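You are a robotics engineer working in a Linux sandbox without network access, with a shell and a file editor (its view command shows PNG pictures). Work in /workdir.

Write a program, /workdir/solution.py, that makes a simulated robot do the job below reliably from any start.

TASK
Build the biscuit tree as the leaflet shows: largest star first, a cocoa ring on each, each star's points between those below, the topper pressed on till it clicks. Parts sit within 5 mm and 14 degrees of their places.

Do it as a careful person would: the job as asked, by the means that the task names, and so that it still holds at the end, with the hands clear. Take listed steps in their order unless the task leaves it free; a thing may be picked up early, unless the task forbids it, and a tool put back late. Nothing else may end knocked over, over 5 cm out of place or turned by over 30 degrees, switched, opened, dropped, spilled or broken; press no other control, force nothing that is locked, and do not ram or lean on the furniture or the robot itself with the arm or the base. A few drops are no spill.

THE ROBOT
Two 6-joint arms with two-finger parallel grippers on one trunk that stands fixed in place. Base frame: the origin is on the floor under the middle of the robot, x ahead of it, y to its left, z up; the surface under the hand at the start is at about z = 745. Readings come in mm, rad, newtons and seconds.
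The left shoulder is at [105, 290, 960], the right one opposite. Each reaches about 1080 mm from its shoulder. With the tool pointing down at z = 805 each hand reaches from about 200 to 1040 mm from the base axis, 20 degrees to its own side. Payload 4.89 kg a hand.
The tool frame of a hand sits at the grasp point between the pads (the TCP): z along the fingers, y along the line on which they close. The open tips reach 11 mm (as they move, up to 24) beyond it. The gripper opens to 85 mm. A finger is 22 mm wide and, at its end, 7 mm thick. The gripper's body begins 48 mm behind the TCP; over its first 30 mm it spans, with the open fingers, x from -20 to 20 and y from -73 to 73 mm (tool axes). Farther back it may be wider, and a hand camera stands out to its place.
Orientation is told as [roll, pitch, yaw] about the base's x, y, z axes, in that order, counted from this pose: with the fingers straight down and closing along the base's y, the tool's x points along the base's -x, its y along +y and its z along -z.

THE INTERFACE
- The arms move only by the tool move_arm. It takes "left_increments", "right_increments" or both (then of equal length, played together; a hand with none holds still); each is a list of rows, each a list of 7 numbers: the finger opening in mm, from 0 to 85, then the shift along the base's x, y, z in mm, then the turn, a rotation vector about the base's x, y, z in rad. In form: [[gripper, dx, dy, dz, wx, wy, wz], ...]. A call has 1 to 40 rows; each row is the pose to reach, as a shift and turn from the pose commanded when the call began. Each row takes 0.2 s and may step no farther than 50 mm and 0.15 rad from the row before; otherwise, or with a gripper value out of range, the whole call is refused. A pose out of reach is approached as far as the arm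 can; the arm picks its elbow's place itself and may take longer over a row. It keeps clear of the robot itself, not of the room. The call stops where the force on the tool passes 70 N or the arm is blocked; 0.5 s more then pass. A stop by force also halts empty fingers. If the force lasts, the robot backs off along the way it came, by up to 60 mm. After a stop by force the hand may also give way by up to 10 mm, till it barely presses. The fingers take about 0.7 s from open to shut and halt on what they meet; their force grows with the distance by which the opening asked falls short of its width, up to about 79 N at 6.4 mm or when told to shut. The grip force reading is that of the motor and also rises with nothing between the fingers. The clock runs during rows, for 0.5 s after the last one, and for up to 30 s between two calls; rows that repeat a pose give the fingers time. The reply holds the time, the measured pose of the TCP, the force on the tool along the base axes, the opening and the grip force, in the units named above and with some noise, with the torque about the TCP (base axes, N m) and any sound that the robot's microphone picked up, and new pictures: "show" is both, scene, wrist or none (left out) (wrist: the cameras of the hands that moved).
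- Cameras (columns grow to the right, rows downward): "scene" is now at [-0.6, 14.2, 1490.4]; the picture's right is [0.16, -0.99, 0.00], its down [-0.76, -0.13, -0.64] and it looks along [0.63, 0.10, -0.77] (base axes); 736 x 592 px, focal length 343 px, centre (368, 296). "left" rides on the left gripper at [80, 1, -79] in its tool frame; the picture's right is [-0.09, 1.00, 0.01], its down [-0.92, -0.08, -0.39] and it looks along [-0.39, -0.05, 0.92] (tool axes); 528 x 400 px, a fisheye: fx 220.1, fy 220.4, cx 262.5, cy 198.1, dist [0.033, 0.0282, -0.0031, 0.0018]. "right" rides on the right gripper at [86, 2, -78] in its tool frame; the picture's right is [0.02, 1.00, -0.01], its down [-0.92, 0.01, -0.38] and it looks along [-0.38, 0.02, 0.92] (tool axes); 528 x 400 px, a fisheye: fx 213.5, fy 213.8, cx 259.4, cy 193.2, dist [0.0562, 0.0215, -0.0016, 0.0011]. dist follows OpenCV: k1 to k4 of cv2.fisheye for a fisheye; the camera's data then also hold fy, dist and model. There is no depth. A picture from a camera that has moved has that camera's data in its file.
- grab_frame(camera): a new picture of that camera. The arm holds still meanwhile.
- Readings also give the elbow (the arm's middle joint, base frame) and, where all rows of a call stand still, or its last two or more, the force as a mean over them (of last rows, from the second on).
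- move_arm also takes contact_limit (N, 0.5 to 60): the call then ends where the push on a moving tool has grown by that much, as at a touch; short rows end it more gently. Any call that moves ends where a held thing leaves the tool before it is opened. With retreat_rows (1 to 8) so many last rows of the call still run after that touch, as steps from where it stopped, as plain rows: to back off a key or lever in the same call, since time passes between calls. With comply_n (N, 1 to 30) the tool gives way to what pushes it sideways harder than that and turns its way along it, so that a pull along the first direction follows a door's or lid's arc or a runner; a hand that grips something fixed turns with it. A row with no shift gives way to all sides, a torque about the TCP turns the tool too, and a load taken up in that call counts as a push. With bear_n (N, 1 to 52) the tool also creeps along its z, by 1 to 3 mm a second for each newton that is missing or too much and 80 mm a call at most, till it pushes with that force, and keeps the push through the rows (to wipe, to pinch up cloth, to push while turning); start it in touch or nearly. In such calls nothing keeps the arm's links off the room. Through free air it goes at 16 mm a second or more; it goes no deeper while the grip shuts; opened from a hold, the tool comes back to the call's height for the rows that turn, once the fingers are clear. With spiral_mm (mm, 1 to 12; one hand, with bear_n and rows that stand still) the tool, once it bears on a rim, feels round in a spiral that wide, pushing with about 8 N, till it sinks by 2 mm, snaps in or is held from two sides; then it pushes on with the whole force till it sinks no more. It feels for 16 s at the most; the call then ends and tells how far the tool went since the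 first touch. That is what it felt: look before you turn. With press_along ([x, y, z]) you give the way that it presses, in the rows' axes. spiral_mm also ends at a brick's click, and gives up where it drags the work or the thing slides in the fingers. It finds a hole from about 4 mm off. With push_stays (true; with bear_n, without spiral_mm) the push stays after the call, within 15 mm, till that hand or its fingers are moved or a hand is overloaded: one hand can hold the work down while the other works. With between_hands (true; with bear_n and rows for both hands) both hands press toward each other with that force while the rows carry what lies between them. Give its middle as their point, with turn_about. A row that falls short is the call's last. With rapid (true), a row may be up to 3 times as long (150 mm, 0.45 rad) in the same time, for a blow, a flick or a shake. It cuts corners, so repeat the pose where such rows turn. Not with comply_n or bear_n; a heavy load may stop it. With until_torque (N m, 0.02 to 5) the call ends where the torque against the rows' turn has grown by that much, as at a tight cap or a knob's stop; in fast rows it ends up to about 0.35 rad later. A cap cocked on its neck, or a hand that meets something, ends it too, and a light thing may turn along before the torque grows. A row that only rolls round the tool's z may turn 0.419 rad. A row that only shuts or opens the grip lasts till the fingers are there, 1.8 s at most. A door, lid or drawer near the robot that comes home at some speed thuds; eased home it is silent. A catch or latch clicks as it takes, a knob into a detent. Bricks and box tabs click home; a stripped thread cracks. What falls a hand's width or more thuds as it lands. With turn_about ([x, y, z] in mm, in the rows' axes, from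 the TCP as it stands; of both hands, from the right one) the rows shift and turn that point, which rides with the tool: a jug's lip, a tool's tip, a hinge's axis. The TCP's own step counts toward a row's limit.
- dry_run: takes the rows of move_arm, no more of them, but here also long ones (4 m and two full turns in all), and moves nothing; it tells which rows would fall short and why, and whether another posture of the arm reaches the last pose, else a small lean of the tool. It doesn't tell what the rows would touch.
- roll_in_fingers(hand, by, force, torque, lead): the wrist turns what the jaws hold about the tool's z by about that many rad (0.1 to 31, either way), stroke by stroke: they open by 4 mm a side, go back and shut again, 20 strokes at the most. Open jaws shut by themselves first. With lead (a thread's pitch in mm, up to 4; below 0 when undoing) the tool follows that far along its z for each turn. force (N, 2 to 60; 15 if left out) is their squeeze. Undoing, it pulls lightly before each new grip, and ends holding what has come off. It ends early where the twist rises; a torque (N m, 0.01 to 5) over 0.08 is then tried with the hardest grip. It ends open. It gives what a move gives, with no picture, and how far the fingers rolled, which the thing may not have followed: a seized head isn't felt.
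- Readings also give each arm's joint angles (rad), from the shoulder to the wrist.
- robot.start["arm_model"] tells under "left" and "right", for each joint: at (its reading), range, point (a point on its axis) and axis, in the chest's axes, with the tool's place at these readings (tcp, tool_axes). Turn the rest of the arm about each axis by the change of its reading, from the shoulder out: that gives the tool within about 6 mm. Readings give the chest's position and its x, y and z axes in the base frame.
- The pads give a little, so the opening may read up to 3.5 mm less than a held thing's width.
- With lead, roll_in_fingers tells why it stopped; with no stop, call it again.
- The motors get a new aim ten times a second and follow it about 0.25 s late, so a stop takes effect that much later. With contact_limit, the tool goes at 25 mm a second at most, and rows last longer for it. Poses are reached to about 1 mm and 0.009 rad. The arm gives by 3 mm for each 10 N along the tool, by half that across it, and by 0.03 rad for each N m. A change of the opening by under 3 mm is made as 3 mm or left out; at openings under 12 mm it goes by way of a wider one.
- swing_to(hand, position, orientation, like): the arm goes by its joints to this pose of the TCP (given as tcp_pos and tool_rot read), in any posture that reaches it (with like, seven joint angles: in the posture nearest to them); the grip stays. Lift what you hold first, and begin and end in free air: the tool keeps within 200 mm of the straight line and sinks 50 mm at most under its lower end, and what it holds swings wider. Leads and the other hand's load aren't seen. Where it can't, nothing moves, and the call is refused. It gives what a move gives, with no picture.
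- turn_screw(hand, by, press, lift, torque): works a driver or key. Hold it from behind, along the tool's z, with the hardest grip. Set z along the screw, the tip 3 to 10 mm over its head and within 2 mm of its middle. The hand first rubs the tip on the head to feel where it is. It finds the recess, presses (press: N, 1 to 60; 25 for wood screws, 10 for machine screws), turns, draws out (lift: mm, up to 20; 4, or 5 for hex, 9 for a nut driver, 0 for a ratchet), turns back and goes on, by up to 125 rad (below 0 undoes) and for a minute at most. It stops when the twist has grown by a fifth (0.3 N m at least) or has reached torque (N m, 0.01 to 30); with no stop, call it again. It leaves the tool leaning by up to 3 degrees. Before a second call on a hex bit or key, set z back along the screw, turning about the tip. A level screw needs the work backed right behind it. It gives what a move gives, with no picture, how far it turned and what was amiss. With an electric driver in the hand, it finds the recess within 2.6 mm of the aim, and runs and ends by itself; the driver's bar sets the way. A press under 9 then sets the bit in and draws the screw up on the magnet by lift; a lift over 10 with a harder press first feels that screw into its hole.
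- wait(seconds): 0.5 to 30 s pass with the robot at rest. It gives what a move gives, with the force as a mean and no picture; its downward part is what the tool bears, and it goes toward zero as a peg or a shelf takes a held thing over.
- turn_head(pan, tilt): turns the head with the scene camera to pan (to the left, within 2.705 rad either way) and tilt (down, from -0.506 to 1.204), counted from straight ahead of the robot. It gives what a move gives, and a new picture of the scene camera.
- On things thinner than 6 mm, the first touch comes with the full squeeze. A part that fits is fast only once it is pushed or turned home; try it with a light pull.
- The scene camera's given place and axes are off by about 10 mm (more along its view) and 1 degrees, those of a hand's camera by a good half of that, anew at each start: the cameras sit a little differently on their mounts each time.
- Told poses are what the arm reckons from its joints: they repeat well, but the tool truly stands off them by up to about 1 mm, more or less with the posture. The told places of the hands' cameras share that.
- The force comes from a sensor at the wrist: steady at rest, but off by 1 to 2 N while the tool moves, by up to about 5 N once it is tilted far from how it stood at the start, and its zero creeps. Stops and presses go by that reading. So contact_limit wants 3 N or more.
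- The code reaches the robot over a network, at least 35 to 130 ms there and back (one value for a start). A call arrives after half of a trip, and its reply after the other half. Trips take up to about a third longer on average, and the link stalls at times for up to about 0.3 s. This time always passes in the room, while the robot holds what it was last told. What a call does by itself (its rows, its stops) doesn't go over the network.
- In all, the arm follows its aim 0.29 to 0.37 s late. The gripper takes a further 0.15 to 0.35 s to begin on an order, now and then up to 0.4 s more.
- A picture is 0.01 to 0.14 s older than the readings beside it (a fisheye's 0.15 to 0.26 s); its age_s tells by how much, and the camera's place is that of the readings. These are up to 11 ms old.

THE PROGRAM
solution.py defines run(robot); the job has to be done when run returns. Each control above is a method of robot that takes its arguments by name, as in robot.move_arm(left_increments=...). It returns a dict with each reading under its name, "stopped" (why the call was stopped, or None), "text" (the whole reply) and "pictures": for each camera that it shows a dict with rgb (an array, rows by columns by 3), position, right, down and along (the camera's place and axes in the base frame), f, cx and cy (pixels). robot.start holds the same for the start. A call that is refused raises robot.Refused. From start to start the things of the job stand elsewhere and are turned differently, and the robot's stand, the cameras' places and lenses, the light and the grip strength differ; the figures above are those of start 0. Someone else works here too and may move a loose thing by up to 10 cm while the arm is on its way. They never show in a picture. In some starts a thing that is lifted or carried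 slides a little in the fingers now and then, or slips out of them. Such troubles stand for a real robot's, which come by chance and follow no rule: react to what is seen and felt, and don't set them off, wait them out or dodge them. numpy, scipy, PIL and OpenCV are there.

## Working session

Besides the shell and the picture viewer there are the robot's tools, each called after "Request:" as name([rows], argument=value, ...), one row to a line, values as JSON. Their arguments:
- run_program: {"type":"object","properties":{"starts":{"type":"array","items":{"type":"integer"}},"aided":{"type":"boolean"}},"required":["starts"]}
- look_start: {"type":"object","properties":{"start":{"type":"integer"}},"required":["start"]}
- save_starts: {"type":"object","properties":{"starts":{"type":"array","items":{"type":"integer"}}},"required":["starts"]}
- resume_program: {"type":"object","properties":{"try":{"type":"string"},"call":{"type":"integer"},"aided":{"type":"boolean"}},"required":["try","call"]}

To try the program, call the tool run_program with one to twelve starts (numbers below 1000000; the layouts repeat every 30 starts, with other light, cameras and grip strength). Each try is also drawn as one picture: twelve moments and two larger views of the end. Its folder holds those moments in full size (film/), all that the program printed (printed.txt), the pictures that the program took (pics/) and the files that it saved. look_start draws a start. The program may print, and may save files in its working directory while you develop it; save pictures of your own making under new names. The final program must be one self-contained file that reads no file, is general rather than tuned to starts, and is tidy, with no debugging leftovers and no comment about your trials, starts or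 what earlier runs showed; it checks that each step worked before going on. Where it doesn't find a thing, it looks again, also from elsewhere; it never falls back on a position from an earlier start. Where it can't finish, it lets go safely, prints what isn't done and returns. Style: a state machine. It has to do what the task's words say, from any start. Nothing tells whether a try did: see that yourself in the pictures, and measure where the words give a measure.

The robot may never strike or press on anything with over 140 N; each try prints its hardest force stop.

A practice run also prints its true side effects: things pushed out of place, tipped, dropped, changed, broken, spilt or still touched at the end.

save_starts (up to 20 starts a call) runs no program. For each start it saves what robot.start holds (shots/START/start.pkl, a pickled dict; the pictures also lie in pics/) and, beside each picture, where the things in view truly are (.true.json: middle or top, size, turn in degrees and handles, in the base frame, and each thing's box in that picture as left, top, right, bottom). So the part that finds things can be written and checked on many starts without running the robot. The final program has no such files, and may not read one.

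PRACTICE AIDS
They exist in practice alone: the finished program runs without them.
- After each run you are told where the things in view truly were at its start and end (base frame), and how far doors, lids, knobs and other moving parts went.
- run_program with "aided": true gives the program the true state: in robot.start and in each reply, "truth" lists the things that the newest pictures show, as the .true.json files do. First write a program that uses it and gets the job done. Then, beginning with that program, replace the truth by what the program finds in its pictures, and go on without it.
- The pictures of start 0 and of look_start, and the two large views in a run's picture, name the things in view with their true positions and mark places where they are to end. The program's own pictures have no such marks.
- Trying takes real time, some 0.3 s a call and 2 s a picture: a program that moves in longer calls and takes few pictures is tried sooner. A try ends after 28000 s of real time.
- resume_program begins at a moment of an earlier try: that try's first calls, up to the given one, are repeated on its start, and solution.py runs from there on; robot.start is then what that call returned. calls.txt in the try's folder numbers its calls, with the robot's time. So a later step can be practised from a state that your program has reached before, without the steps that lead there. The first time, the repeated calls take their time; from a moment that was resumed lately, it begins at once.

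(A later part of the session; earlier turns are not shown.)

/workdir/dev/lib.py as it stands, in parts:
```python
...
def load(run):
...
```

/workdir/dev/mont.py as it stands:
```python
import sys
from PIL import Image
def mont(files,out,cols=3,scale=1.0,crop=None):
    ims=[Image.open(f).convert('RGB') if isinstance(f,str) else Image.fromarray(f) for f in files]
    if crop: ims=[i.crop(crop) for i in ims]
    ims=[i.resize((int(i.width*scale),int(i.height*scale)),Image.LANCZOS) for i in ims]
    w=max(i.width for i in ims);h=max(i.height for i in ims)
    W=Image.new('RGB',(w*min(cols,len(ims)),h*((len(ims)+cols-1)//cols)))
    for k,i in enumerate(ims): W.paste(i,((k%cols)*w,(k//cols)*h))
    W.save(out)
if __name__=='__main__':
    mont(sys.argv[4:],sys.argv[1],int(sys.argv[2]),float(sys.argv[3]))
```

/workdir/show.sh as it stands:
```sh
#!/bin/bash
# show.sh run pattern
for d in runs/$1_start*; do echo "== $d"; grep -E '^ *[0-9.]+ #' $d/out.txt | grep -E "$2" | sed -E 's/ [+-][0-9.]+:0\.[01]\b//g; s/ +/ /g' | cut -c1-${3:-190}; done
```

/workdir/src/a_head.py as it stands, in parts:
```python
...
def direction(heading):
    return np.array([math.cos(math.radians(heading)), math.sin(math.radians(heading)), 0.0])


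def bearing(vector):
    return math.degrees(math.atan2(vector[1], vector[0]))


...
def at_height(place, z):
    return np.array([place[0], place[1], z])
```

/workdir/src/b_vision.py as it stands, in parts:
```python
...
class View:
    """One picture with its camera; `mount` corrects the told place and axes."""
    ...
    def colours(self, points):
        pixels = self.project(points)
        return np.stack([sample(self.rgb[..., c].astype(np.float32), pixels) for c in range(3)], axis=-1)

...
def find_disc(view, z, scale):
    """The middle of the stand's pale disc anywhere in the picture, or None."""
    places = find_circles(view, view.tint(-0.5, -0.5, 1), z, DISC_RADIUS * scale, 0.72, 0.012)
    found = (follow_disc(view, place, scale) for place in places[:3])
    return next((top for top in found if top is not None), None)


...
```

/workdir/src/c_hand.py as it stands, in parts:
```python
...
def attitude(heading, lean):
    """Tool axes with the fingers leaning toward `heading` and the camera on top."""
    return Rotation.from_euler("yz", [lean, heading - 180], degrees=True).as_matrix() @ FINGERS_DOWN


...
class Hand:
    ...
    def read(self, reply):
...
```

```bash
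cd /workdir && cat src/e_build.py; cat dev/hook.py dev/trace.py dev/e10.py dev/lib.py
```

```text
# ---------------------------------------------------------------- grips

USUAL_LEAN = 38.0
FLAT_LEAN = 54.0
CAMERA_HEADROOM = 112.0


@dataclass
class Grip:
    """How a biscuit is taken.

    The hand heads `twist` from the biscuit's yaw, give or take whole steps. The fingers'
    corner goes `back` behind its middle, `aside` to the left and `depth` under its top.
    """
    twist: float
    step: float
    lean: float
    back: float
    aside: float
    depth: float
    width: float
    squeeze: float


def star_grip(star, scale):
    """By two points near the star's middle; if the jaws can't span them, by a flank and the next point."""
    reach, blunt, thickness = 1.84 * star.size - 8.6 * scale, 2.55 * scale, THICKNESS * scale
    for spread in (90, 60):
        back, across, _ = direction(spread)
        width = 2 * (reach * across + blunt * back)
        if width < 72:
            return Grip(spread, 60.0, USUAL_LEAN, reach * back, 0.0, thickness + 3.0, width, 2.8)
    notch = star.inner * direction(30)
    taper = bearing([star.outer - notch[0], notch[1]])
    flank = direction(taper) @ [blunt, reach, 0]
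    point, back = direction(30 + taper) @ [reach, blunt, 0], direction(30 + taper) @ [-blunt, reach, 0]
    return Grip(-taper, 60.0, 44.0, back + 1.0, (point - flank) / 2, thickness + 3.5, point + flank, 4.0)


def ring_grip(scale, dowel_left):
    """Leaning further where the dowel would otherwise meet the camera."""
    lean = FLAT_LEAN if dowel_left > CAMERA_HEADROOM else USUAL_LEAN
    return Grip(22.5, 45.0, lean, 0.0, 0.0, THICKNESS * scale + 1.0, 2 * RING_RADIUS * scale - 0.4, 1.5)


# ---------------------------------------------------------------- the job

class State(Enum):
    SURVEY = auto()
    CHOOSE = auto()
    LOCATE = auto()
    TAKE = auto()
    AIM = auto()
    THREAD = auto()
    CHECK = auto()
    FIND_TOPPER = auto()
    STAND_TOPPER = auto()
    TAKE_TOPPER = auto()
    PRESS_TOPPER = auto()
    FINISH = auto()
    END = auto()


class Builder:
    def __init__(self, robot):
        self.robot = robot
        self.hands = [Hand(robot, "left"), Hand(robot, "right")]
        self.hand = self.hands[0]
        self.scale = 1.0
        self.rack_z = ROUGH_TABLE_Z + RACK_HEIGHT
        self.disc = None
        self.boards = {}
        self.table_yaw = 0.0
        self.stars, self.rings, self.tree = [], [], []
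        self.part = self.grip = self.held = None

    def run(self):
        state = State.SURVEY
        while state is not State.END:
            state = getattr(self, state.name.lower())()

    # ---- heights and places

    def level(self, height):
        """The z of a height above the table in the kit's proportions."""
        return self.rack_z + (height - RACK_HEIGHT) * self.scale

    @property
    def tip(self):
        return at_height(self.disc, self.level(DISC_HEIGHT + DOWEL_HEIGHT))

    @property
    def seat(self):
        """Where the top of the next biscuit belongs."""
        return at_height(self.disc, self.level(DISC_HEIGHT + THICKNESS * (len(self.tree) + 1)))

    @property
    def wanted_yaw(self):
        return self.table_yaw + 30.0 * (len(self.tree) // 2)

    def facing(self, hand):
        return self.table_yaw + hand.inward(85)

    def hand_for(self, place):
        return self.hands[0 if (place - self.disc) @ direction(self.table_yaw + 90) > 0 else 1]

    def travel(self, hand, place, heading, lean):
        """Up, across above the dowel's tip, and down."""
        z = max(self.level(DISC_HEIGHT + DOWEL_HEIGHT) + 45, place[2])
        if apart(hand.place, place) > 25 or abs(heading - hand.heading) > 20:
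            if hand.place[2] < z - 10:
                hand.go(at_height(hand.place, z))
            hand.go(at_height(place, z), heading, lean)
        if np.linalg.norm(place - hand.place) > 1.5 or (heading, lean) != (hand.heading, hand.lean):
            hand.go(place, heading, lean)

    def rest(self, hand):
        hand.opening = WIDE_OPEN
        self.travel(hand, at_height(self.boards[hand], self.tip[2] + 60), hand.inward(100), 25.0)

    def follow(self, view, part):
        if isinstance(part, Star):
            return follow_star(view, part)
        return follow_ring(view, part, self.scale)

    # ---- the part in the hand

    def note_hold(self, part):
        self.held = (part, self.hand.place, self.hand.axes, self.hand.heading)

    def carried(self):
        """Where the held part is by now, if it has not slid."""
        part, place, axes, heading = self.held
        turn = Rotation.from_matrix(self.hand.axes @ axes.T)
        normal = (turn * Rotation.from_rotvec([*part.slope, 0.0], degrees=True)).apply(UP)
        return replace(part, top=self.hand.place + turn.apply(part.top - place),
                       yaw=part.yaw + self.hand.heading - heading,
                       slope=tuple(np.degrees(np.arcsin(np.cross(UP, normal)[:2]))))

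    def see_held(self, view):
        expected = self.carried()
        if isinstance(expected, Star):
            part = follow_star(view, expected)
        else:
            part = follow_ring(view, expected, self.scale, CIRCLE[abs(CIRCLE @ direction(self.hand.heading)) > 0.55])
        if part is None:
            raise Trouble("the biscuit is not in the fingers as it should be")
        self.note_hold(part)
        return part

    # ---- states

    def survey(self):
        z = self.level(DISC_HEIGHT)
        found = (find_disc(View(self.robot.start["pictures"][name]), z, 1.0) for name in ("left", "right", "scene"))
        self.disc = next(disc for disc in found if disc is not None)
        for hand in self.hands:
            beside = self.disc + [-30, 330 * hand.outward, 0]
            self.travel(hand, at_height(beside, self.rack_z + 250), hand.inward(160), 5.0)
        groups, heights = [], []
        for hand in self.hands:
            views = [hand.look()]
            parts = find_stars(views[0], self.rack_z) + find_rings(views[0], self.rack_z, 1.0)
            middle = np.mean([part.top for part in parts if self.hand_for(part.top) is hand], axis=0)
            for turn, lean, height in ((125, 48, 110), (125, 5, 160), (45, 10, 150), (95, 45, 110), (100, 25, 190)):
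                heading = hand.inward(turn)
                hand.go(middle - direction(heading) * (30 + lean) + UP * height, heading, lean)
                views.append(hand.look())
            z = self.rack_z
            for _ in range(2):
                seen = group_sightings([View(view.picture, hand.mount) for view in views], z, 1.0)
                hand.mount, z, miss = adjust_mount(seen, hand.mount, z)
            groups += [group for group in seen if self.hand_for(group[0][1].top) is hand]
            heights.append(z)
            self.boards[hand] = middle
        self.rack_z = float(np.mean(heights))
        parts = [min(group, key=lambda seen: apart(seen[0].origin, seen[1].top))[1] for group in groups]
        self.stars = sorted((part for part in parts if isinstance(part, Star)), key=lambda star: -star.size)
        self.rings = [part for part in parts if isinstance(part, Ring)]
        if len(self.stars) != TIERS or len(self.rings) < TIERS:
            raise Trouble("not all biscuits were seen")
        self.posts = [part.top for part in parts]
        self.scale = np.mean([star.size for star in self.stars]) / MEAN_STAR_SIZE
        yaws = []
        for hand in self.hands:
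            row = sorted((ring for ring in self.rings if self.hand_for(ring.top) is hand), key=lambda ring: ring.top[1])
            yaws.append(np.median([bearing(b.top - a.top) for i, a in enumerate(row) for b in row[i + 1:]]) - 90)
            for ring in row:
                ring.yaw = yaws[-1]
        self.table_yaw = float(np.mean(yaws))
        self.disc = at_height(self.disc, self.level(DISC_HEIGHT))
        return State.CHOOSE

    def choose(self):
        if len(self.tree) == 2 * TIERS:
            return State.FIND_TOPPER
        if len(self.tree) % 2:
            self.rings.sort(key=lambda ring: apart(ring.top, self.disc))
            self.part = self.rings.pop(0)
            self.grip = ring_grip(self.scale, self.tip[2] - self.seat[2])
        else:
            self.part = self.stars.pop(0)
            self.grip = star_grip(self.part, self.scale)
        return State.LOCATE

    def grip_place(self, heading):
        grip = self.grip
        corner = self.part.top - grip.back * direction(heading) + grip.aside * direction(heading + 90) - grip.depth * UP
        return corner - attitude(heading, grip.lean) @ finger_corner(grip.width)

    def locate(self):
        hand, grip = self.hand_for(self.part.top), self.grip
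        if hand is not self.hand:
            self.rest(self.hand)
            self.hand = hand
        heading = hand.best_heading(self.part.top, grip.lean, self.facing(hand), self.part.yaw + grip.twist, grip.step)
        hand.opening = WIDE_OPEN
        self.travel(hand, self.grip_place(heading) + 40 * UP - 15 * direction(heading), heading, grip.lean)
        view = hand.look()
        self.part = self.follow(view, self.part)
        if isinstance(self.part, Star):
            top = view.on_level(view.project(self.part.top), self.rack_z)
            self.part = measure_star(view, replace(self.part, top=top))
            self.grip = star_grip(self.part, self.scale)
        if self.part is None:
            raise Trouble("the biscuit is not where it was")
        return State.TAKE

    def take(self):
        hand, grip = self.hand, self.grip
        heading = hand.heading + wrap(self.part.yaw + grip.twist - hand.heading, grip.step)
        place = self.grip_place(heading)
        hand.opening = min(grip.width + 11, WIDE_OPEN)
        hand.go(place + 22 * UP, heading, grip.lean, pace=10)
        if not hand.go(place, pace=5, contact_limit=4):
            raise Trouble("the fingers met something on the way down")
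        if not hand.pinch(grip.width, grip.squeeze):
            raise Trouble("the fingers found nothing")
        self.note_hold(self.part)
        hand.go(place + 14 * UP, pace=4)
        self.see_held(hand.look())
        return State.AIM

    def aim(self):
        hand, part = self.hand, self.carried()
        if isinstance(part, Star):
            first, step, radius = hand.heading + self.wanted_yaw - part.yaw, 60.0, part.outer
        else:
            first, step, radius = self.facing(hand), 10.0, RING_RADIUS
        heading = hand.best_heading(self.disc, hand.lean, self.facing(hand), first, step)
        aside = (2.2 * radius + 25) * direction(heading - 90 * hand.outward)
        self.travel(hand, self.tip + 50 * UP - 80 * direction(heading) + aside, heading, hand.lean)
        view = hand.look()
        part = self.see_held(view)
        self.disc = follow_disc(view, self.disc, self.scale) if self.tree else find_disc(view, self.disc[2], self.scale)
        if self.disc is None:
            raise Trouble("the stand was not seen")
        for _ in range(3):
            miss = self.tip + (THICKNESS + 7) * UP - part.top
            if np.linalg.norm(miss[:2]) < 0.8:
                break
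            hand.go(hand.place + miss, pace=25)
            part = self.see_held(hand.look())
        return State.THREAD

    def thread(self):
        hand, grip = self.hand, self.grip
        below = grip.depth - THICKNESS * self.scale
        drop = 1.0 + (below if isinstance(self.part, Ring) or not self.tree else 0.0)
        corner = hand.axes @ finger_corner(grip.width)
        place = at_height(hand.aimed_place, self.seat[2] + drop - grip.depth - corner[2])
        hand.go(place, pace=6, contact_limit=4)
        if hand.place[2] > place[2] + 4:
            raise Trouble("the biscuit did not go down the dowel")
        self.part = replace(self.see_held(hand.look()), top=self.seat, slope=(0.0, 0.0))
        hand.set_opening(hand.opening + 12, rows=2)
        hand.go(hand.place + 16 * UP, pace=8)
        return State.CHECK

    def check(self):
        hand = self.hand
        hand.opening = WIDE_OPEN
        hand.go(hand.place + 30 * UP - 30 * direction(hand.heading), pace=15)
        part = self.follow(hand.look(), self.part)
        if part is None or apart(part.top, self.disc) > 4:
            raise Trouble("the biscuit is not in its place")
        self.tree.append(part)
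        return State.CHOOSE

    def see_topper(self, hand, place):
        middle, heading = at_height(place, self.level(BOARD_HEIGHT + 15)), self.facing(hand) + 20 * -hand.outward
        views = []
        for lean, back in ((40.0, 35), (0.0, 5)):
            self.travel(hand, middle + 70 * UP - back * direction(heading), heading, lean) if not views else hand.go(
                middle + 70 * UP - back * direction(heading), heading, lean)
            views.append(hand.look())
        near = [spot for spot in spot_toppers(views[0], middle[2]) if apart(spot, middle) < 35]
        return measure_topper(views, near[0], self.scale) if near else None

    def find_topper(self):
        if self.hand is not self.hands[1]:
            self.rest(self.hand)
        self.hand = hand = self.hands[1]
        self.rest(hand)
        for place in spot_toppers(hand.look(), self.level(BOARD_HEIGHT + 15)):
            if apart(place, self.boards[hand]) < 260:
                self.topper = self.see_topper(hand, place)
                if self.topper:
                    return State.TAKE_TOPPER if self.topper.axis[2] > 0.9 else State.STAND_TOPPER
        raise Trouble("the topper was not found")

    def free_spot(self, hand, behind):
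        """A place on the board with no post near it or under the low hand behind it."""
        posts = [post for post in self.posts if self.hand_for(post) is hand]
        hull = cv2.convexHull(np.float32(posts)[:, :2].copy())

        def room(spot):
            points = [spot + reach * behind for reach in (0, 60, 110, 150)]
            return min(min(cv2.pointPolygonTest(hull, tuple(point[:2]), True) + 45,
                           *(apart(point, post) for post in posts)) for point in points)

        steps = range(-150, 151, 10)
        return max((self.boards[hand] + [x, y, 0] for x in steps for y in steps), key=room)

    def stand_topper(self):
        hand, topper = self.hand, self.topper
        points = topper.foot + (PLATE_MIDDLE + 0.31 * PLATE_RADIUS) * self.scale * topper.axis
        width = 1.95 * PLATE_RADIUS * self.scale
        inward = self.table_yaw + hand.inward(90)
        tip_heading = bearing(topper.axis)
        if abs(wrap(tip_heading - hand.inward(125))) < 90:
            heading, lean, last_heading, last_lean = tip_heading % 360, -32.0, inward, 63.0
        else:
            heading, lean, last_heading, last_lean = (tip_heading + 180) % 360, 45.0, (inward + 180) % 360, -50.0
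        corner = finger_corner(width) * [np.sign(lean), 1, 1]
        place = points - attitude(heading, lean) @ corner
        hand.opening = width + 12
        self.travel(hand, place + 25 * UP, heading, lean)
        hand.go(place - 14 * UP, pace=1.5, contact_limit=4)
        hand.go(hand.place + 2.4 * UP)
        hand.set_opening(width - 8)
        offset = hand.axes.T @ (topper.foot - hand.place)
        hand.go(hand.place + 70 * UP, pace=20)
        spot = at_height(self.free_spot(hand, -direction(inward)), self.level(BOARD_HEIGHT))
        place = spot - attitude(last_heading, last_lean) @ offset
        hand.go(place + 75 * UP, last_heading, 0.0)
        hand.go(place + 45 * UP, last_heading, last_lean)
        hand.go(place + 10 * UP, pace=15)
        hand.go(place - 5 * UP, pace=1.5, contact_limit=4)
        hand.look()
        hand.set_opening(width + 16, rows=2)
        hand.go(hand.place + 60 * UP, pace=12)
        return State.FIND_TOPPER

    def take_topper(self):
        hand, topper = self.hand, self.topper
        heading = hand.best_heading(topper.foot, 0.0, hand.inward(125), bearing(topper.turn.apply([1, 0, 0])), 180.0)
        reach = SOCKET_HEIGHT * self.scale + 1.5 + finger_corner(PLATE_THICKNESS)[2]
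        hand.opening = 26.0
        self.travel(hand, topper.foot + (reach + 40) * UP, heading, 0.0)
        if not hand.go(topper.foot + reach * UP, pace=5, contact_limit=4):
            raise Trouble("the fingers met something on the way down")
        hand.set_opening(0.0)
        self.held = hand.axes.T @ (topper.foot - hand.place)
        hand.look()
        hand.go(hand.place + 30 * UP, pace=10)
        hand.look()
        return State.PRESS_TOPPER

    def press_topper(self):
        hand = self.hand
        heading = self.table_yaw + hand.inward(90)
        reach = -attitude(heading, 0.0) @ self.held
        self.travel(hand, self.tip + reach + 25 * UP - 75 * direction(heading), heading, 0.0)
        self.disc = follow_disc(hand.look(), self.disc, self.scale)
        hand.go(self.tip + reach + 6 * UP, pace=25)
        hand.look()
        self.experiment()
        return State.FINISH

    def finish(self):
        self.rest(self.hand)
        return State.END


def run(robot):
    Builder(robot).run()

# ================= dev hooks
import pickle, time, traceback
np.set_printoptions(suppress=True, precision=2, linewidth=200)
LOG=[]; OUT=open('out.txt','w'); STATE={'clock':0,'truth':None,'n':0}
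def dbg(*a): print('%6.1f #%d'%(STATE['clock'],STATE['n']),*[round(float(x),2) if isinstance(x,(float,np.floating)) else x for x in a],file=OUT,flush=True)
class Spy:
    def __init__(s,r): s._r=r; s.start=r.start; s.Refused=r.Refused
    def __getattr__(s,k):
        f=getattr(s._r,k)
        def g(**kw):
            r=f(**kw); STATE['n']+=1
            STATE['clock']=r.get('clock',STATE['clock'])
            if r.get('truth'): STATE['truth']=r['truth']
            h=[l for l in r.get('text','').splitlines() if l.startswith('heard')]
            if r.get('stopped') or h: dbg('   !!',k,r.get('stopped'),h)
            STATE['text']=r.get('text')
            return r
        return g
_look=Hand.look
def look(self):
    import sys
    STATE['truth']=None
    v=_look(self)
    LOG.append(dict(n=STATE['n'],tag=sys._getframe(1).f_code.co_name,side=self.side,mount=self.mount.copy(),place=self.place.copy(),axes=self.axes.copy(),gap=self.gap,truth=STATE['truth'],cam={k:x for k,x in v.picture.items() if k!='rgb'}))
    return v
Hand.look=look
_go=Hand.go
ERR=[]
def go(self,place,heading=None,lean=None,**kw):
    h=self.heading if heading is None else heading; l=self.lean if lean is None else lean; d=np.linalg.norm(place-self.place)
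    r=_go(self,place,heading,lean,**kw)
    ERR.append((d,*(self.place-place),*np.degrees(Rotation.from_matrix(self.axes@attitude(h,l).T).as_rotvec())))
    if np.linalg.norm(self.place-place)>1.5: dbg('   go error',self.side,self.place-place,self.force)
    return r
Hand.go=go
def save(**kw): pickle.dump(dict(log=LOG,err=ERR,**kw),open('log.pkl','wb'))
def tr(p):
    T=STATE['truth']
    if not T or p is None: return ''
    kind='star' if isinstance(p,Star) else 'ring'
    c=[t for t in T if kind in t['name']]
    if not c: return ''
    t=min(c,key=lambda t:np.linalg.norm(np.array(t['centre'])+UP*4.3-p.top))
    return 'TRUE d=%s dyaw=%.0f tilt=%s'%(np.round(np.array(t['centre'])+UP*4.3-p.top,1),wrap(t['yaw']+30-p.yaw,60) if kind=='star' else wrap(t['yaw']-p.yaw,45),t['tilt'])
def short(p): return None if p is None else '%s %s yaw %.1f sl %s'%(type(p).__name__,np.round(p.top,1),p.yaw%60,np.round(p.slope,1))
def wrapm(cls,name,after):
    f=getattr(cls,name)
    def g(self,*a,**k):
        pre=self.carried() if name=='see_held' else None
        r=f(self,*a,**k); after(self,r,a,pre); return r
    setattr(cls,name,g)
def _held(b,r,a,pre): dbg('  held d',np.round(r.top-pre.top,1),'dyaw',r.yaw-pre.yaw,'sl',np.round(r.slope,1),'gf',b.hand.squeeze,tr(r))
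wrapm(Builder,'see_held',_held)
wrapm(Builder,'follow',lambda b,r,a,pre: dbg('  follow',short(r),'' if r is None else np.round(r.top-a[1].top,1),tr(r)))
wrapm(Builder,'survey',lambda b,r,a,pre: dbg('survey scale %.3f'%b.scale,'rack',b.rack_z,'yaw',b.table_yaw,'disc',b.disc,np.array([s.size for s in b.stars]),[h.mount[:3] for h in b.hands]))
wrapm(Builder,'choose',lambda b,r,a,pre: dbg('CHOOSE',len(b.tree),short(b.part),b.grip and 'tw %.0f lean %.0f w %.1f'%(b.grip.twist,b.grip.lean,b.grip.width)))
wrapm(Builder,'aim',lambda b,r,a,pre: dbg('  aim',b.hand.side,'h',b.hand.heading,'disc',b.disc))
wrapm(Builder,'see_topper',lambda b,r,a,pre: dbg('  topper',r and (r.foot-UP*b.level(BOARD_HEIGHT),r.axis)))
JAW=[]
wrapm(Hand,'set_opening',lambda h,r,a,pre: JAW.append((h.opening,h.gap,h.squeeze)))
_pinch=Hand.pinch
def pinch(self,width,squeeze):
    JAW.clear(); r=_pinch(self,width+EXTRA,squeeze)
    dbg('  pinch',self.side,'h %.0f w %.1f'%(self.heading,width),' '.join('%+.2f:%.1f'%(o-width,f) for o,g,f in JAW[1::2]),'gap-w %.1f'%(self.gap-width),r); return r
Hand.pinch=pinch
EXTRA=0
B=None
_look2=Hand.look
def look2(self):
    import sys,copy
    v=_look2(self); LOG[-1]['tag']=sys._getframe(1).f_code.co_name
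    p=B.carried() if B.held and LOG[-1]['tag'] in('take','aim','thread') else B.part
    LOG[-1].update(k=len(B.tree),disc=B.disc,heading=self.heading,lean=self.lean,part=p and (type(p).__name__,dict(vars(p))))
    return v
Hand.look=look2
def run(robot):
    global B
    B=Builder(Spy(robot))
    try: B.run()
    except Exception: dbg(traceback.format_exc()); print(traceback.format_exc()[-300:])
    save(scale=B.scale,rack=B.rack_z,**{h.side:(h.mount,B.rack_z) for h in B.hands})
EXTRA=1.5
def experiment(b):
    hand=b.hand
    rep=lambda t: dbg('  press',t,'foot-tip',(hand.place+hand.axes@b.held-b.tip),'F',hand.force,'gap',hand.gap,'gf',hand.squeeze)
    dbg('stack top - tip',b.seat[2]-THICKNESS*b.scale-b.tip[2]); rep('start')
    hand.go(hand.place-22*UP,pace=1.5,contact_limit=4); rep('touch'); hand.look()
    for i in range(24):
        hand.send([[0,0,0,-1,0,0,0]]*2); rep(i)
        if hand.heard or hand.force[2]>50: break
    hand.look()
    for i in range(20):
        hand.send([[0,0,0,1 if hand.force[2]<10 else 2,0,0,0]]*2); rep('up')
        if hand.force[2]<-3 or (hand.place+hand.axes@b.held-b.tip)[2]>-4: break
    hand.send([[0,0,0,-1,0,0,0]]*2)
    hand.set_opening(30,rows=2); hand.go(hand.place+45*UP,pace=10,contact_limit=30); hand.look()
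    hand.opening=85
    hand.go(b.tip-110*direction(hand.heading)+40*UP,lean=40.); hand.look()
    hand.go(b.tip-110*direction(hand.heading)-50*UP,lean=75.); hand.look()
Builder.experiment=experiment
import sys,pickle,json,time,glob,os
from PIL import Image
exec(''.join(open(f).read() for f in sorted(glob.glob('/workdir/src/*.py'))))
np.set_printoptions(suppress=True,precision=2,linewidth=200)
sys.path.insert(0,'/workdir/dev')
from mont import mont
def load(run):
    d=pickle.load(open(f'/workdir/runs/{run}/log.pkl','rb'))
    files=sorted(glob.glob(f'/workdir/runs/{run}/pics/*.png'),key=lambda f:int(os.path.basename(f).split('_')[0]))
    files=[f for f in files if not os.path.basename(f).startswith('000_') and 'scene' not in f]
    pos={f:json.load(open(f[:-3]+'json'))['position'] for f in files}
    for l in d['log']:
        l['file']=next((f for f in files if np.allclose(pos[f],l['cam']['position'],atol=0.06)),None)
        if l['file']: files=files[files.index(l['file'])+1:]
    d['by']={l['n']:l for l in d['log']}
    return d
def view(d,l):
    if isinstance(l,int): l=d['by'][l]
    m=d[l['side']][0] if l['side'] in d else l['mount']
    return View(dict(l['cam'],rgb=np.array(Image.open(l['file']).convert('RGB'))),m)
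def draw(v,sets,k=2,crop=None):
    im=cv2.resize(v.rgb,None,fx=k,fy=k,interpolation=cv2.INTER_CUBIC)
    for pts,col in sets:
        for p in v.project(np.atleast_2d(pts)): cv2.circle(im,(int((p[0]+.5)*k),int((p[1]+.5)*k)),1,col,-1)
    if crop is not None:
        c,r=crop; p=(v.project(c)*k).astype(int); im=cv2.getRectSubPix(im,(2*r*k,2*r*k),(float(p[0]),float(p[1])))
    return im
```

```bash
cd /workdir; ls runs; ./show.sh 013 'pinch|!!|error|Trace' 260
```

```text
002_start1
003_start0
004_start0
005_start0
006_start0
007_start1
007_start2
007_start3
008_start0
008_start1
009_start0
009_start2
009_start3
009_start4
010_start3
010_start4
011_start0
011_start2
011_start4
011_start8
012_start0
012_start2
012_start8
013_start0
013_start2
013_start8
== runs/013_start0
 99.6 #52 pinch left h 302 w 53.6 +3.00:0.2 -0.15:1.9 -0.30:0.9 -0.45:1.0 -0.60:4.6 gap-w 0.0 True
 163.5 #89 pinch left h 254 w 25.4 +3.00:0.3 -0.60:1.7 gap-w -0.7 True
 230.7 #130 pinch left h 294 w 50.2 -0.60:3.6 -0.75:1.1 -0.90:0.5 gap-w 0.0 False
 230.7 #130 Traceback (most recent call last):
== runs/013_start2
 104.1 #56 pinch left h 285 w 56.3 -1.05:1.5 -1.20:0.3 -1.65:2.0 gap-w -0.4 True
 176.2 #99 pinch right h 84 w 26.5 +3.00:0.2 +0.30:0.2 -0.60:0.2 -1.50:2.6 gap-w -0.5 True
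 242.3 #140 pinch right h 107 w 52.5 +1.20:0.2 -0.60:0.8 -0.75:0.4 -1.20:2.5 gap-w -0.5 True
 311.6 #182 pinch left h 256 w 26.5 +2.10:0.2 -0.60:1.3 -1.20:3.0 gap-w -0.5 True
 340.2 #197 !! move_arm stopped in row 14 (left hand): the arm was blocked (forearm on something outside); the commanded pose is now the measured one []
 340.2 #197 Traceback (most recent call last):
== runs/013_start8
 108.7 #58 pinch left h 262 w 54.9 -0.60:0.4 -1.05:0.3 -1.50:3.2 -1.65:3.5 -1.80:3.9 -1.95:4.5 gap-w -0.4 True
 177.7 #98 pinch right h 122 w 26.0 -1.05:2.2 gap-w -0.8 True
 251.5 #142 pinch left h 269 w 51.3 -1.05:1.7 -1.65:2.8 gap-w -0.5 True
 325.3 #187 pinch left h 248 w 26.0 +2.55:0.2 -1.05:1.3 -1.20:0.2 -1.65:3.2 gap-w -0.8 True
 389.6 #225 pinch right h 74 w 46.8 +0.75:0.2 +0.30:0.7 +0.15:0.5 gap-w 0.5 False
 389.6 #225 Traceback (most recent call last):
```

View /workdir/start0/pics/000_scene.png

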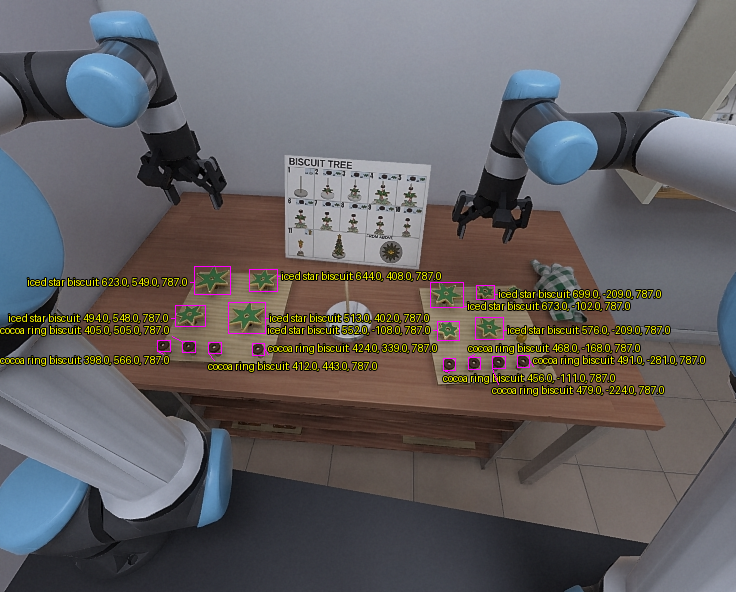

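```bash
cd /workdir && ls runs/013_start0; sed -n 120,131p runs/013_start0/calls.txt | cut -c1-250; cat dev/e9.py; grep -h "" runs/010_start3/out.txt | cut -c1-260 | head -40
```

```text
calls.txt
film
film.png
log.pkl
out.txt
pics
printed.txt
solution.py
120 215.7 s move_arm
121 217.4 s move_arm
122 218.7 s move_arm
123 220.4 s move_arm
124 221.7 s move_arm
125 223.4 s move_arm
126 224.7 s move_arm
127 226.4 s move_arm
128 227.7 s move_arm
129 229.4 s move_arm
130 230.7 s move_arm
def run(robot):
    robot=Spy(robot); extra={}
    try:
        hands=[Hand(robot,s) for s in ('left','right')]
        disc=next(d for d in (find_disc(View(robot.start['pictures'][c]),ROUGH_TABLE_Z+DISC_HEIGHT) for c in ('left','right','scene')) if d is not None)
        for hand in hands:
            z=ROUGH_TABLE_Z+RACK_HEIGHT
            hand.go(at_height(hand.place,1040))
            p=at_height(disc+[-30,hand.outward*330,0],1040)
            hand.go(p,hand.inward(p,160),5)
        for hand in hands:
            z=ROUGH_TABLE_Z+RACK_HEIGHT
            v=hand.look(); views=[v]
            parts=[q.top for q in find_stars(v,z)+find_rings(v,z,1.0) if (q.top[1]-disc[1])*hand.outward>0]
            c=np.mean(parts,axis=0); dbg(hand.side,len(parts),c)
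            for turn,lean,up in [(150,10,110),(95,52,110),(80,5,130),(30,20,100),(45,52,90)]:
                h=hand.inward(c,turn)
                hand.go(c-direction(h)*(40+1.2*lean)+UP*up,h,lean); views.append(hand.look())
            for it in range(2):
                t=time.time()
                groups=group_sightings([View(v.picture,hand.mount) for v in views],z,1.0)
                hand.mount,z,miss=adjust_mount(groups,hand.mount,z)
                dbg(hand.mount[:3],np.degrees(hand.mount[3:]),z,miss,[len(g) for g in groups],time.time()-t)
            extra[hand.side]=(hand.mount,z)
            # topper close-ups
            if hand.side=='right':
                v=View(views[3].picture,hand.mount)
                ys=[(a,m) for m,a,_ in v.patches(v.tint(0.5,0.5,-1)>0.33,z-25) if apart(m,c)<200]
                dbg('yellow',ys)
                if ys:
                    m=max(ys,key=lambda y:y[0])[1]
                    for turn,lean,up,back in [(40,50,45,50),(90,50,45,50),(140,50,45,50),(140,25,50,30),(180,-15,55,0),(100,-15,55,0),(20,-15,55,0),(20,20,55,40)]:
                        h=hand.inward(m,turn)
                        hand.go(at_height(m,z)-direction(h)*back+UP*up,h,lean); hand.look()
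            # disc
            hand.go(at_height(hand.place,z+170))
            for turn,lean,up,back in [(90,42,170,75),(35,42,170,75),(60,54,30,120)]:
                h=hand.inward(disc,turn)
                hand.go(at_height(disc,z)-direction(h)*back+UP*up,h,lean); v=hand.look()
                d=find_disc(v,z-27); dbg('disc',d)
                if d is not None and up>100: disc=d
            hand.set_opening(30)
            for back,zz in [(45,z-27),(110,z-47)]:
                p=at_height(disc,zz)-direction(h)*back-attitude(h,42)@finger_corner(30)
                hand.go(p+UP*40,h,42); hand.go(p+UP*7,h,42)
                hand.go(p-UP*7,h,42,pace=1.0,contact_limit=4)
                dbg('touch',back,(hand.place+hand.axes@finger_corner(hand.gap))[2],hand.force)
                hand.go(p+UP*50,h,42)
            hand.set_opening(85)
            hand.go(at_height(hand.place,1000))
            p=at_height(disc+[-30,hand.outward*330,0],1040)
            hand.go(p,hand.inward(p,70),30)
    except Exception: traceback.print_exc()
    save(**extra)
shut 44.4
shut 40.6
--- 0 tips 3.3 55.39:(+0.2)56.0/0.0 54.89:(+0.7)54.8/0.0 54.39:(+0.3)54.8/0.1 53.89:(+0.8)54.0/0.1 53.39:(+0.1)54.0/0.1 52.89:(+0.6)54.0/3.4 52.74:(+0.4)54.0/4.9 52.59:(+0.5)54.0/4.9 52.44:(+0.7)54.0/5.4 52.29:(+0.8)54.0/5.5 52.14:(+1.0)54.0/5.6 51.99:(+1.1)54
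--- 7 ring 3.3 24.96:(+0.1)24.4/0.0 24.46:(-0.2)24.4/0.1 23.96:(+0.3)24.4/2.4 23.81:(+0.1)24.4/0.7 23.66:(+0.2)24.4/4.8 23.51:(+0.4)24.4/0.7 23.36:(+0.5)24.4/4.4 23.21:(+0.7)24.4/6.1 23.06:(+0.4)24.4/5.1 22.91:(+0.6)24.4/5.8 22.76:(+0.7)22.8/0.1 CRASH
--- 5 ring 10 24.96:(+1.9)24.8/0.1 24.46:(+0.3)24.8/0.1 23.96:(-0.5)24.4/2.0 23.81:(+0.2)24.4/0.5 23.66:(+0.3)24.4/4.0 23.51:(+0.5)24.4/1.0 23.36:(-0.2)24.4/4.4 23.21:(-0.4)24.4/5.5 23.06:(-0.3)24.4/5.3 22.91:(-0.1)24.4/5.9 22.76:(+0.0)21.6/0.1 CRASH
--- 3 ring 5 24.96:(+0.0)24.8/0.1 24.46:(+0.5)24.8/0.1 23.96:(-0.2)24.4/1.4 23.81:(+0.3)24.4/0.6 23.66:(-0.3)24.4/4.4 23.51:(+0.3)24.4/1.0 23.36:(-0.3)24.4/4.5 23.21:(-0.1)24.4/5.3 23.06:(+0.0)24.4/5.6 22.91:(+0.2)24.4/5.2 22.76:(+0.3)24.4/7.3 22.61:(+0.5)24.4
--- 9 ring 3.3 24.96:(-0.2)24.8/0.1 24.46:(+0.3)24.8/0.0 23.96:(+0.8)24.4/1.3 23.81:(+0.1)24.4/0.4 23.66:(+0.2)24.4/3.8 23.51:(+0.4)24.4/0.2 23.36:(+0.5)24.4/4.5 23.21:(+0.3)24.4/5.2 23.06:(+0.4)24.4/5.5 22.91:(+0.6)24.4/4.8 22.76:(+0.7)24.4/6.7 22.61:(+0.1)24
--- 11 ring 10 24.96:(-0.6)25.6/0.1 24.46:(-0.1)24.4/0.1 23.96:(+0.4)24.4/0.1 23.46:(+0.0)24.4/4.1 23.31:(-0.1)24.4/5.0 23.16:(+0.0)24.4/5.5 23.01:(+0.2)24.4/6.1 22.86:(+0.3)24.4/5.7 22.71:(+0.1)24.4/6.6 CRASH
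--- 13 ring 20 24.96:(-0.2)24.8/0.1 24.46:(+0.3)24.8/0.0 23.96:(+0.0)24.4/1.5 23.81:(+0.2)24.4/0.5 23.66:(+0.7)24.4/4.3 23.51:(+0.5)24.4/0.7 23.36:(-0.2)24.4/4.5 23.21:(-0.0)24.4/5.1 23.06:(-0.3)24.4/5.3 22.91:(-0.1)24.4/5.4 22.76:(+0.0)24.4/6.5 22.61:(+0.2)24
--- 12 tips 10 32.87:(-0.5)33.5/0.0 32.37:(+0.0)32.5/0.1 31.87:(+0.5)32.5/0.0 31.37:(+0.2)31.6/1.1 31.22:(+0.4)31.6/0.2 31.07:(-0.3)31.6/0.4 30.92:(-0.1)31.6/4.1 30.77:(+0.4)31.6/4.9 30.62:(-0.2)31.6/5.0 30.47:(-0.1)31.6/5.3 30.32:(+0.1)31.6/5.0 30.17:(+0.2)31
--- 14 tips 3.3 29.40:(+0.1)29.6/0.1 28.90:(+0.6)28.8/0.1 28.40:(-0.1)28.8/0.1 27.90:(+0.4)28.4/1.7 27.75:(+0.1)28.4/0.4 27.60:(+0.3)28.4/4.2 27.45:(+0.0)28.4/1.6 27.30:(+0.6)28.4/4.2 27.15:(+0.3)28.4/5.2 27.00:(+0.5)28.4/5.7 26.85:(+0.6)28.4/5.6 26.70:(+0.8)2
```

```bash
cd /workdir && nproc && cat dev/t6.py dev/mont.py; python3 - <<'E'
import pickle,numpy as np
np.set_printoptions(suppress=True,precision=2,linewidth=200)
s=pickle.load(open('shots/2/start.pkl','rb'))
for side in ('left','right'):
    m=s['arm_model'][side]
    for k in m: print(side,k,np.array(m[k]).tolist())
E
grep -E 'survey|CHOOSE' runs/013_start2/out.txt | cut -c1-250; ls -t dev v | head -20
```

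```text
2
exec(open('/workdir/dev/lib.py').read())
ims=[]
for s in range(12):
    d=pickle.load(open(f'shots/{s}/start.pkl','rb')); T=json.load(open(f'shots/{s}/pics/000_scene.true.json'))['things']
    C=np.array([t['centre'] for t in T]); z=C[0,2]-42
    yaw=(bearing(C[1]-C[7])+bearing(C[9]-C[15]))/2-90
    v=View(d['pictures']['left']); disc=find_disc(v,z+19,1.0)
    ex,ey=direction(yaw),direction(yaw+90); out=((C-disc)@ey).max()
    a,b=np.meshgrid(np.arange(out+400,out-300,-2.5),np.arange(600,-300,-2.5))
    G=at_height(disc,z)+a[...,None]*ey+b[...,None]*ex
    im=np.uint8(v.colours(G)); im[::40,:]=255; im[:,::40]=255; im[:,160]=[255,0,0]; ims.append(im); print(s,round(yaw,1),round(out),round(((C-disc)@ey).min()),end=' | ')
mont(ims,'v/m2.png',6,1.0)
import sys
from PIL import Image
def mont(files,out,cols=3,scale=1.0,crop=None):
    ims=[Image.open(f).convert('RGB') if isinstance(f,str) else Image.fromarray(f) for f in files]
    if crop: ims=[i.crop(crop) for i in ims]
    ims=[i.resize((int(i.width*scale),int(i.height*scale)),Image.LANCZOS) for i in ims]
    w=max(i.width for i in ims);h=max(i.height for i in ims)
    W=Image.new('RGB',(w*min(cols,len(ims)),h*((len(ims)+cols-1)//cols)))
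    for k,i in enumerate(ims): W.paste(i,((k%cols)*w,(k//cols)*h))
    W.save(out)
if __name__=='__main__':
    mont(sys.argv[4:],sys.argv[1],int(sys.argv[2]),float(sys.argv[3]))
left at [-0.01047, 0.42324, 0.0, 1.42244, 1.84464, 1.56957, -0.01012]
left range [[-2.96706, 2.96706], [-1.65806, 1.95477], [0.0, 0.0], [0.03491, 2.86234], [-1.15192, 4.76475], [-2.96706, 2.96706], [-3.05433, 3.05433]]
left point [[60.0, 420.0, 0.0], [61.5, 282.0, 0.0], [61.5, 282.0, 0.0], [234.7, 414.8, 387.5], [611.9, 418.8, 281.0], [613.2, 291.8, 281.0], [713.1, 292.7, 180.9]]
left axis [[0.0, 0.0, -1.0], [-0.0105, 0.9999, 0.0], [0.0, 0.0, 0.0], [-0.0105, 0.9999, 0.0], [0.0105, -0.9999, 0.0], [0.9999, 0.0105, -0.0012], [0.0012, 0.0012, 1.0]]
left slides [False, False, False, False, False, False, False]
left tcp [713.0, 292.6, 38.9]
left tool_axes [[-1.0, -0.0004, 0.0012], [-0.0004, 1.0, -0.0012], [-0.0012, -0.0012, -1.0]]
right at [0.13317, 0.21817, 0.0, 1.6832, 1.90206, 1.5708, 0.13334]
right range [[-2.96706, 2.96706], [-1.65806, 1.95477], [0.0, 0.0], [0.03491, 2.86234], [-1.15192, 4.76475], [-2.96706, 2.96706], [-3.05433, 3.05433]]
right point [[60.0, -420.0, 0.0], [41.7, -283.2, 0.0], [41.7, -283.2, 0.0], [150.3, -400.8, 414.9], [517.7, -351.6, 287.7], [500.9, -225.7, 287.7], [600.0, -212.4, 187.7]]
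right axis [[0.0, 0.0, 1.0], [-0.1329, 0.9911, 0.0], [0.0, 0.0, 0.0], [-0.1329, 0.9911, 0.0], [0.1329, -0.9911, 0.0], [-0.9911, -0.1329, -0.0006], [0.0006, 0.0002, -1.0]]
right slides [False, False, False, False, False, False, False]
right tcp [600.1, -212.4, 45.7]
right tool_axes [[-1.0, 0.0001, -0.0006], [0.0001, 1.0, 0.0002], [0.0006, 0.0002, -1.0]]
  51.0 #26 survey scale 1.041 rack 801.53 yaw 12.8 disc [633.73  56.13 772.91] [32.89 31.32 28.78 26.42 24.66 22.87 20.74 18.96 16.94] [array([-2.02,  3.46,  0.64]), array([-0.21, -3.37, -5.28])]
  51.0 #26 CHOOSE 0 Star [538.2 335.7 800.6] yaw 1.3 sl [0. 0.] tw -17 lean 44 w 54.6
 129.9 #69 CHOOSE 1 Ring [ 522.1 -173.1  802.1] yaw 16.7 sl [0. 0.] tw 22 lean 54 w 26.5
 200.0 #112 CHOOSE 2 Star [ 745.1 -143.9  802.1] yaw 3.7 sl [0. 0.] tw -17 lean 44 w 51.9
 267.0 #153 CHOOSE 3 Ring [448.9 267.  800.6] yaw 8.9 sl [0. 0.] tw 22 lean 54 w 26.5
 334.8 #195 CHOOSE 4 Star [647.1 493.1 800.6] yaw 55.4 sl [0. 0.] tw -18 lean 44 w 47.5
dev:
t6.py
e10.py
trace.py
t5.py
t4.py
t3.py
t1.py
t2.py
lib.py
e9.py
hook.py
e8.py
e7.py
e6.py
e5.py
e4.py
base.py
e3.py
e2.py
```

```bash
cd /workdir && cat > dev/t7.py <<'E'
exec(open('/workdir/dev/lib.py').read())
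ims=[]
for s in range(12):
    d=pickle.load(open(f'shots/{s}/start.pkl','rb')); T=json.load(open(f'shots/{s}/pics/000_scene.true.json'))['things']
    C=np.array([t['centre'] for t in T]); z=C[0,2]-42
    yaw=(bearing(C[1]-C[7])+bearing(C[9]-C[15]))/2-90
    v=View(d['pictures']['left']); disc=find_disc(v,z+19,1.0)
    ex,ey=direction(yaw),direction(yaw+90); out=((C-disc)@ey).max()
    a,b=np.meshgrid(np.arange(900,-800,-4),np.arange(700,-400,-4))
    G=at_height(disc,z)+a[...,None]*ey+b[...,None]*ex
    im=np.uint8(View(d['pictures']['scene']).colours(G)); im[::25,::3]=255; im[::3,::25]=255; im[:,225]=[255,0,0]; im[175]=[255,0,0]; ims.append(im); print(s,round(yaw,1),np.round(disc[:2]),round(out),round(((C-disc)@ex).max()),end=' | ')
mont(ims,'v/m3.png',4,1.0)
E
python3 dev/t7.py
```

```text
0 9.1 [562. 164.] 423 121 | 1 4.9 [605.  81.] 407 100 | 2 12.6 [633.  69.] 471 107 | 3 -4.5 [596. 185.] 393 128 | 4 3.8 [621. -16.] 400 55 | 5 -7.2 [591. -36.] 438 122 | 6 8.7 [661. -70.] 424 128 | 7 6.0 [606.  28.] 358 67 | 8 5.1 [507. 152.] 421 88 | 9 -5.8 [654.  24.] 440 83 | 10 8.2 [635.  80.] 396 84 | 11 10.5 [615. -76.] 377 124 | 
```

View /workdir/v/m3.png

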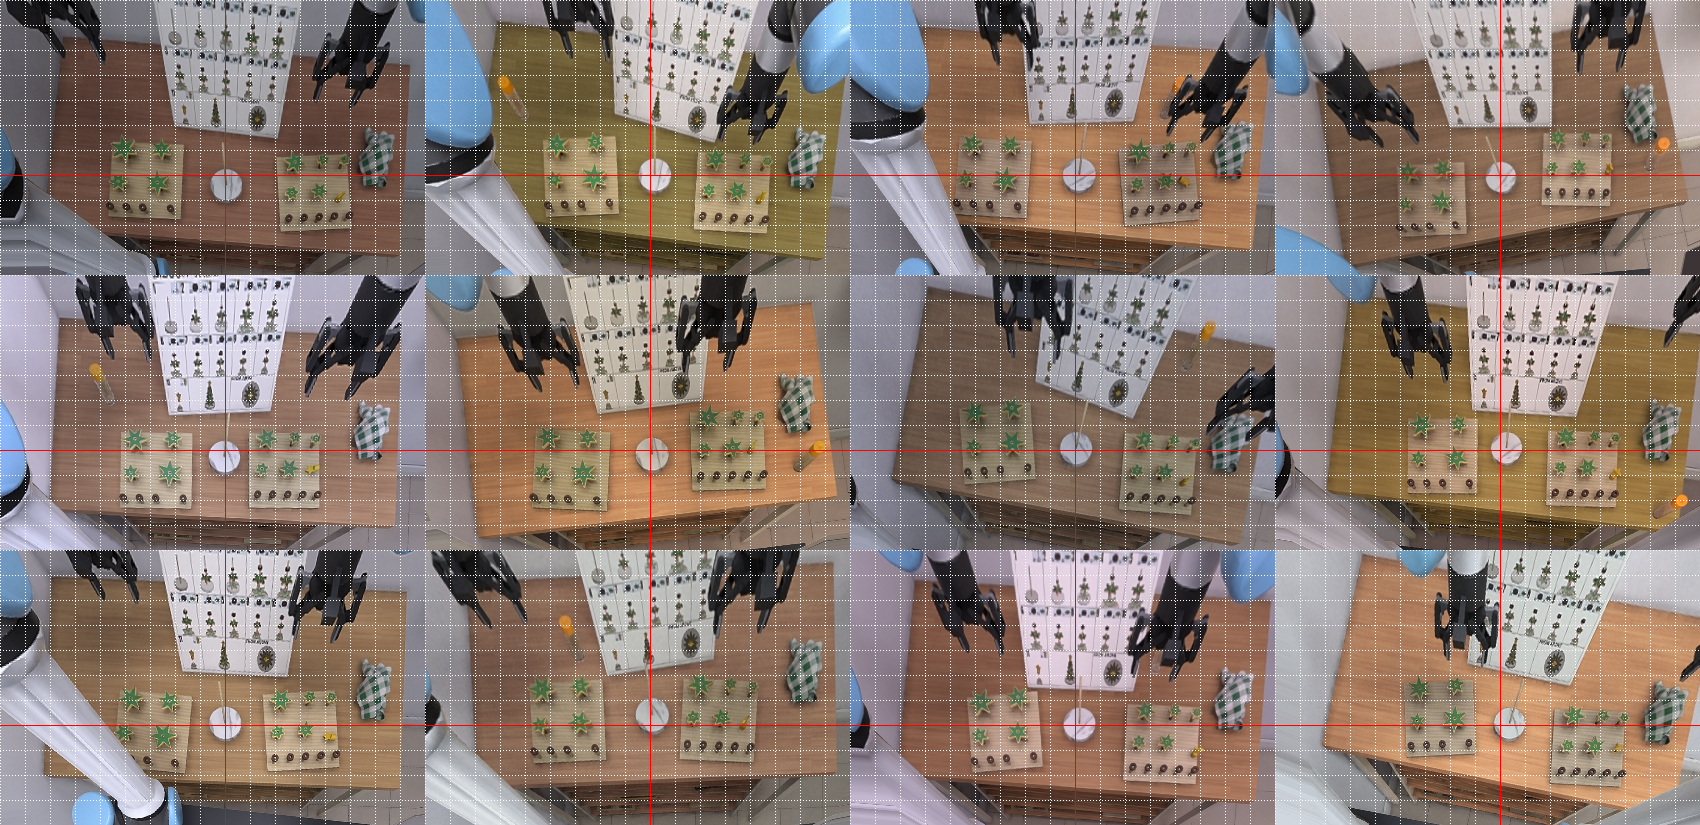

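```bash
cd /workdir && cat > dev/kin.py <<'E'
def fk(m,q,chest):
    P=np.array(m['point'],float); A=np.array(m['axis'],float); tcp=np.array(m['tcp'],float); R=np.array(m['tool_axes'],float).T
    for i in range(7):
        if not A[i].any(): continue
        r=Rotation.from_rotvec(A[i]/np.linalg.norm(A[i])*(q[i]-m['at'][i])).as_matrix()
        P[i+1:]=(P[i+1:]-P[i])@r.T+P[i]; A[i+1:]=A[i+1:]@r.T; tcp=r@(tcp-P[i])+P[i]; R=r@R
    return P+chest,tcp+chest,R
def ik(m,q,chest,p,R):
    def f(x):
        _,t,r=fk(m,x,chest); return np.r_[t-p,300*Rotation.from_matrix(r@R.T).as_rotvec()]
    return least_squares(f,q).x
def walk(m,chest,poses,q=None,n=8):
    q=np.array(m['at']) if q is None else q; out=[]
    for a,b in zip(poses,poses[1:]):
        for t in np.linspace(0,1,n+1)[1:]:
            x=np.array(a)*(1-t)+np.array(b)*t; q=ik(m,q,chest,x[:3],attitude(*x[3:]))
        out.append(q)
    return out
E
cat > dev/t8.py <<'E'
exec(open('/workdir/dev/lib.py').read()); exec(open('/workdir/dev/kin.py').read())
s=pickle.load(open('shots/2/start.pkl','rb')); m=s['arm_model']['left']; chest=np.array(s['chest position'])
d=load('013_start2'); disc=np.array([633.7,56,773]); ey=direction(12.8+90); ex=direction(12.8)
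poses=[[*s['left_tcp_pos'],180,0]]+[[*l['place'],l['heading'],l['lean']] for l in d['log'] if l['side']=='left'][:8]+[[640,535,990,277,44]]
for p,q in zip(poses[1:],walk(m,chest,poses)):
    P,t,R=fk(m,q,chest); print(np.round(p),'elbow,w1,W out',np.round((P[[3,4,6]]-disc)@ey),'x',np.round((P[[3,4,6]]-disc)@ex),np.round(np.degrees(q)))
E
python3 dev/t8.py; tail -5 runs/013_start2/out.txt | cut -c1-200; grep -n -B1 -A1 '!!' runs/013_start2/out.txt | cut -c1-250
```

```text
[ 604.  386. 1041.  200.    5.] elbow,w1,W out [473. 461. 330.] x [-412.  -31.   56.] [-11.   9.   0.  94.  98.  89.   9.]
[546. 470. 901. 235.  48.] elbow,w1,W out [538. 643. 494.] x [-287.   33.   84.] [-31.  28.   0.  93.  75.  72.  17.]
[522. 435. 951. 235.   5.] elbow,w1,W out [477. 521. 403.] x [-467. -125.  -16.] [-20.   1.  -0. 117. 114.  87.  35.]
[473. 434. 941. 315.  10.] elbow,w1,W out [458. 539. 425.] x [-547. -223.  -86.] [-27. -10.  -0. 131. 125.  81. 108.]
[508. 481. 901. 265.  45.] elbow,w1,W out [528. 678. 538.] x [-380. -108.    2.] [-42.  15.  -0. 113.  92.  61.  34.]
[511. 460. 981. 260.  25.] elbow,w1,W out [481. 603. 477.] x [-462. -123.   -7.] [-33.   2.  -0. 111.  96.  72.  45.]
[534. 394. 851. 285.  44.] elbow,w1,W out [515. 602. 450.] x [-379. -163.  -26.] [-35.  14.  -0. 129. 125.  49.  63.]
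[537. 380. 825. 285.  44.] elbow,w1,W out [522. 592. 436.] x [-352. -162.  -26.] [-33.  18.  -0. 131. 132.  49.  65.]
[640 535 990 277  44] elbow,w1,W out [546. 707. 564.] x [-333.   -7.  122.] [-39.  22.  -0.  90.  84.  54.  49.]
    r=_go(self,place,heading,lean,**kw)
  File "solution.py", line 497, in go
    raise Trouble(f"the {self.side} hand did not get where it was sent")
<run_path>.Trouble: the left hand did not get where it was sent

38- 334.8 #195 CHOOSE 4 Star [647.1 493.1 800.6] yaw 55.4 sl [0. 0.] tw -18 lean 44 w 47.5
39: 340.2 #197    !! move_arm stopped in row 14 (left hand): the arm was blocked (forearm on something outside); the commanded pose is now the measured one []
40- 340.2 #197 Traceback (most recent call last):
```

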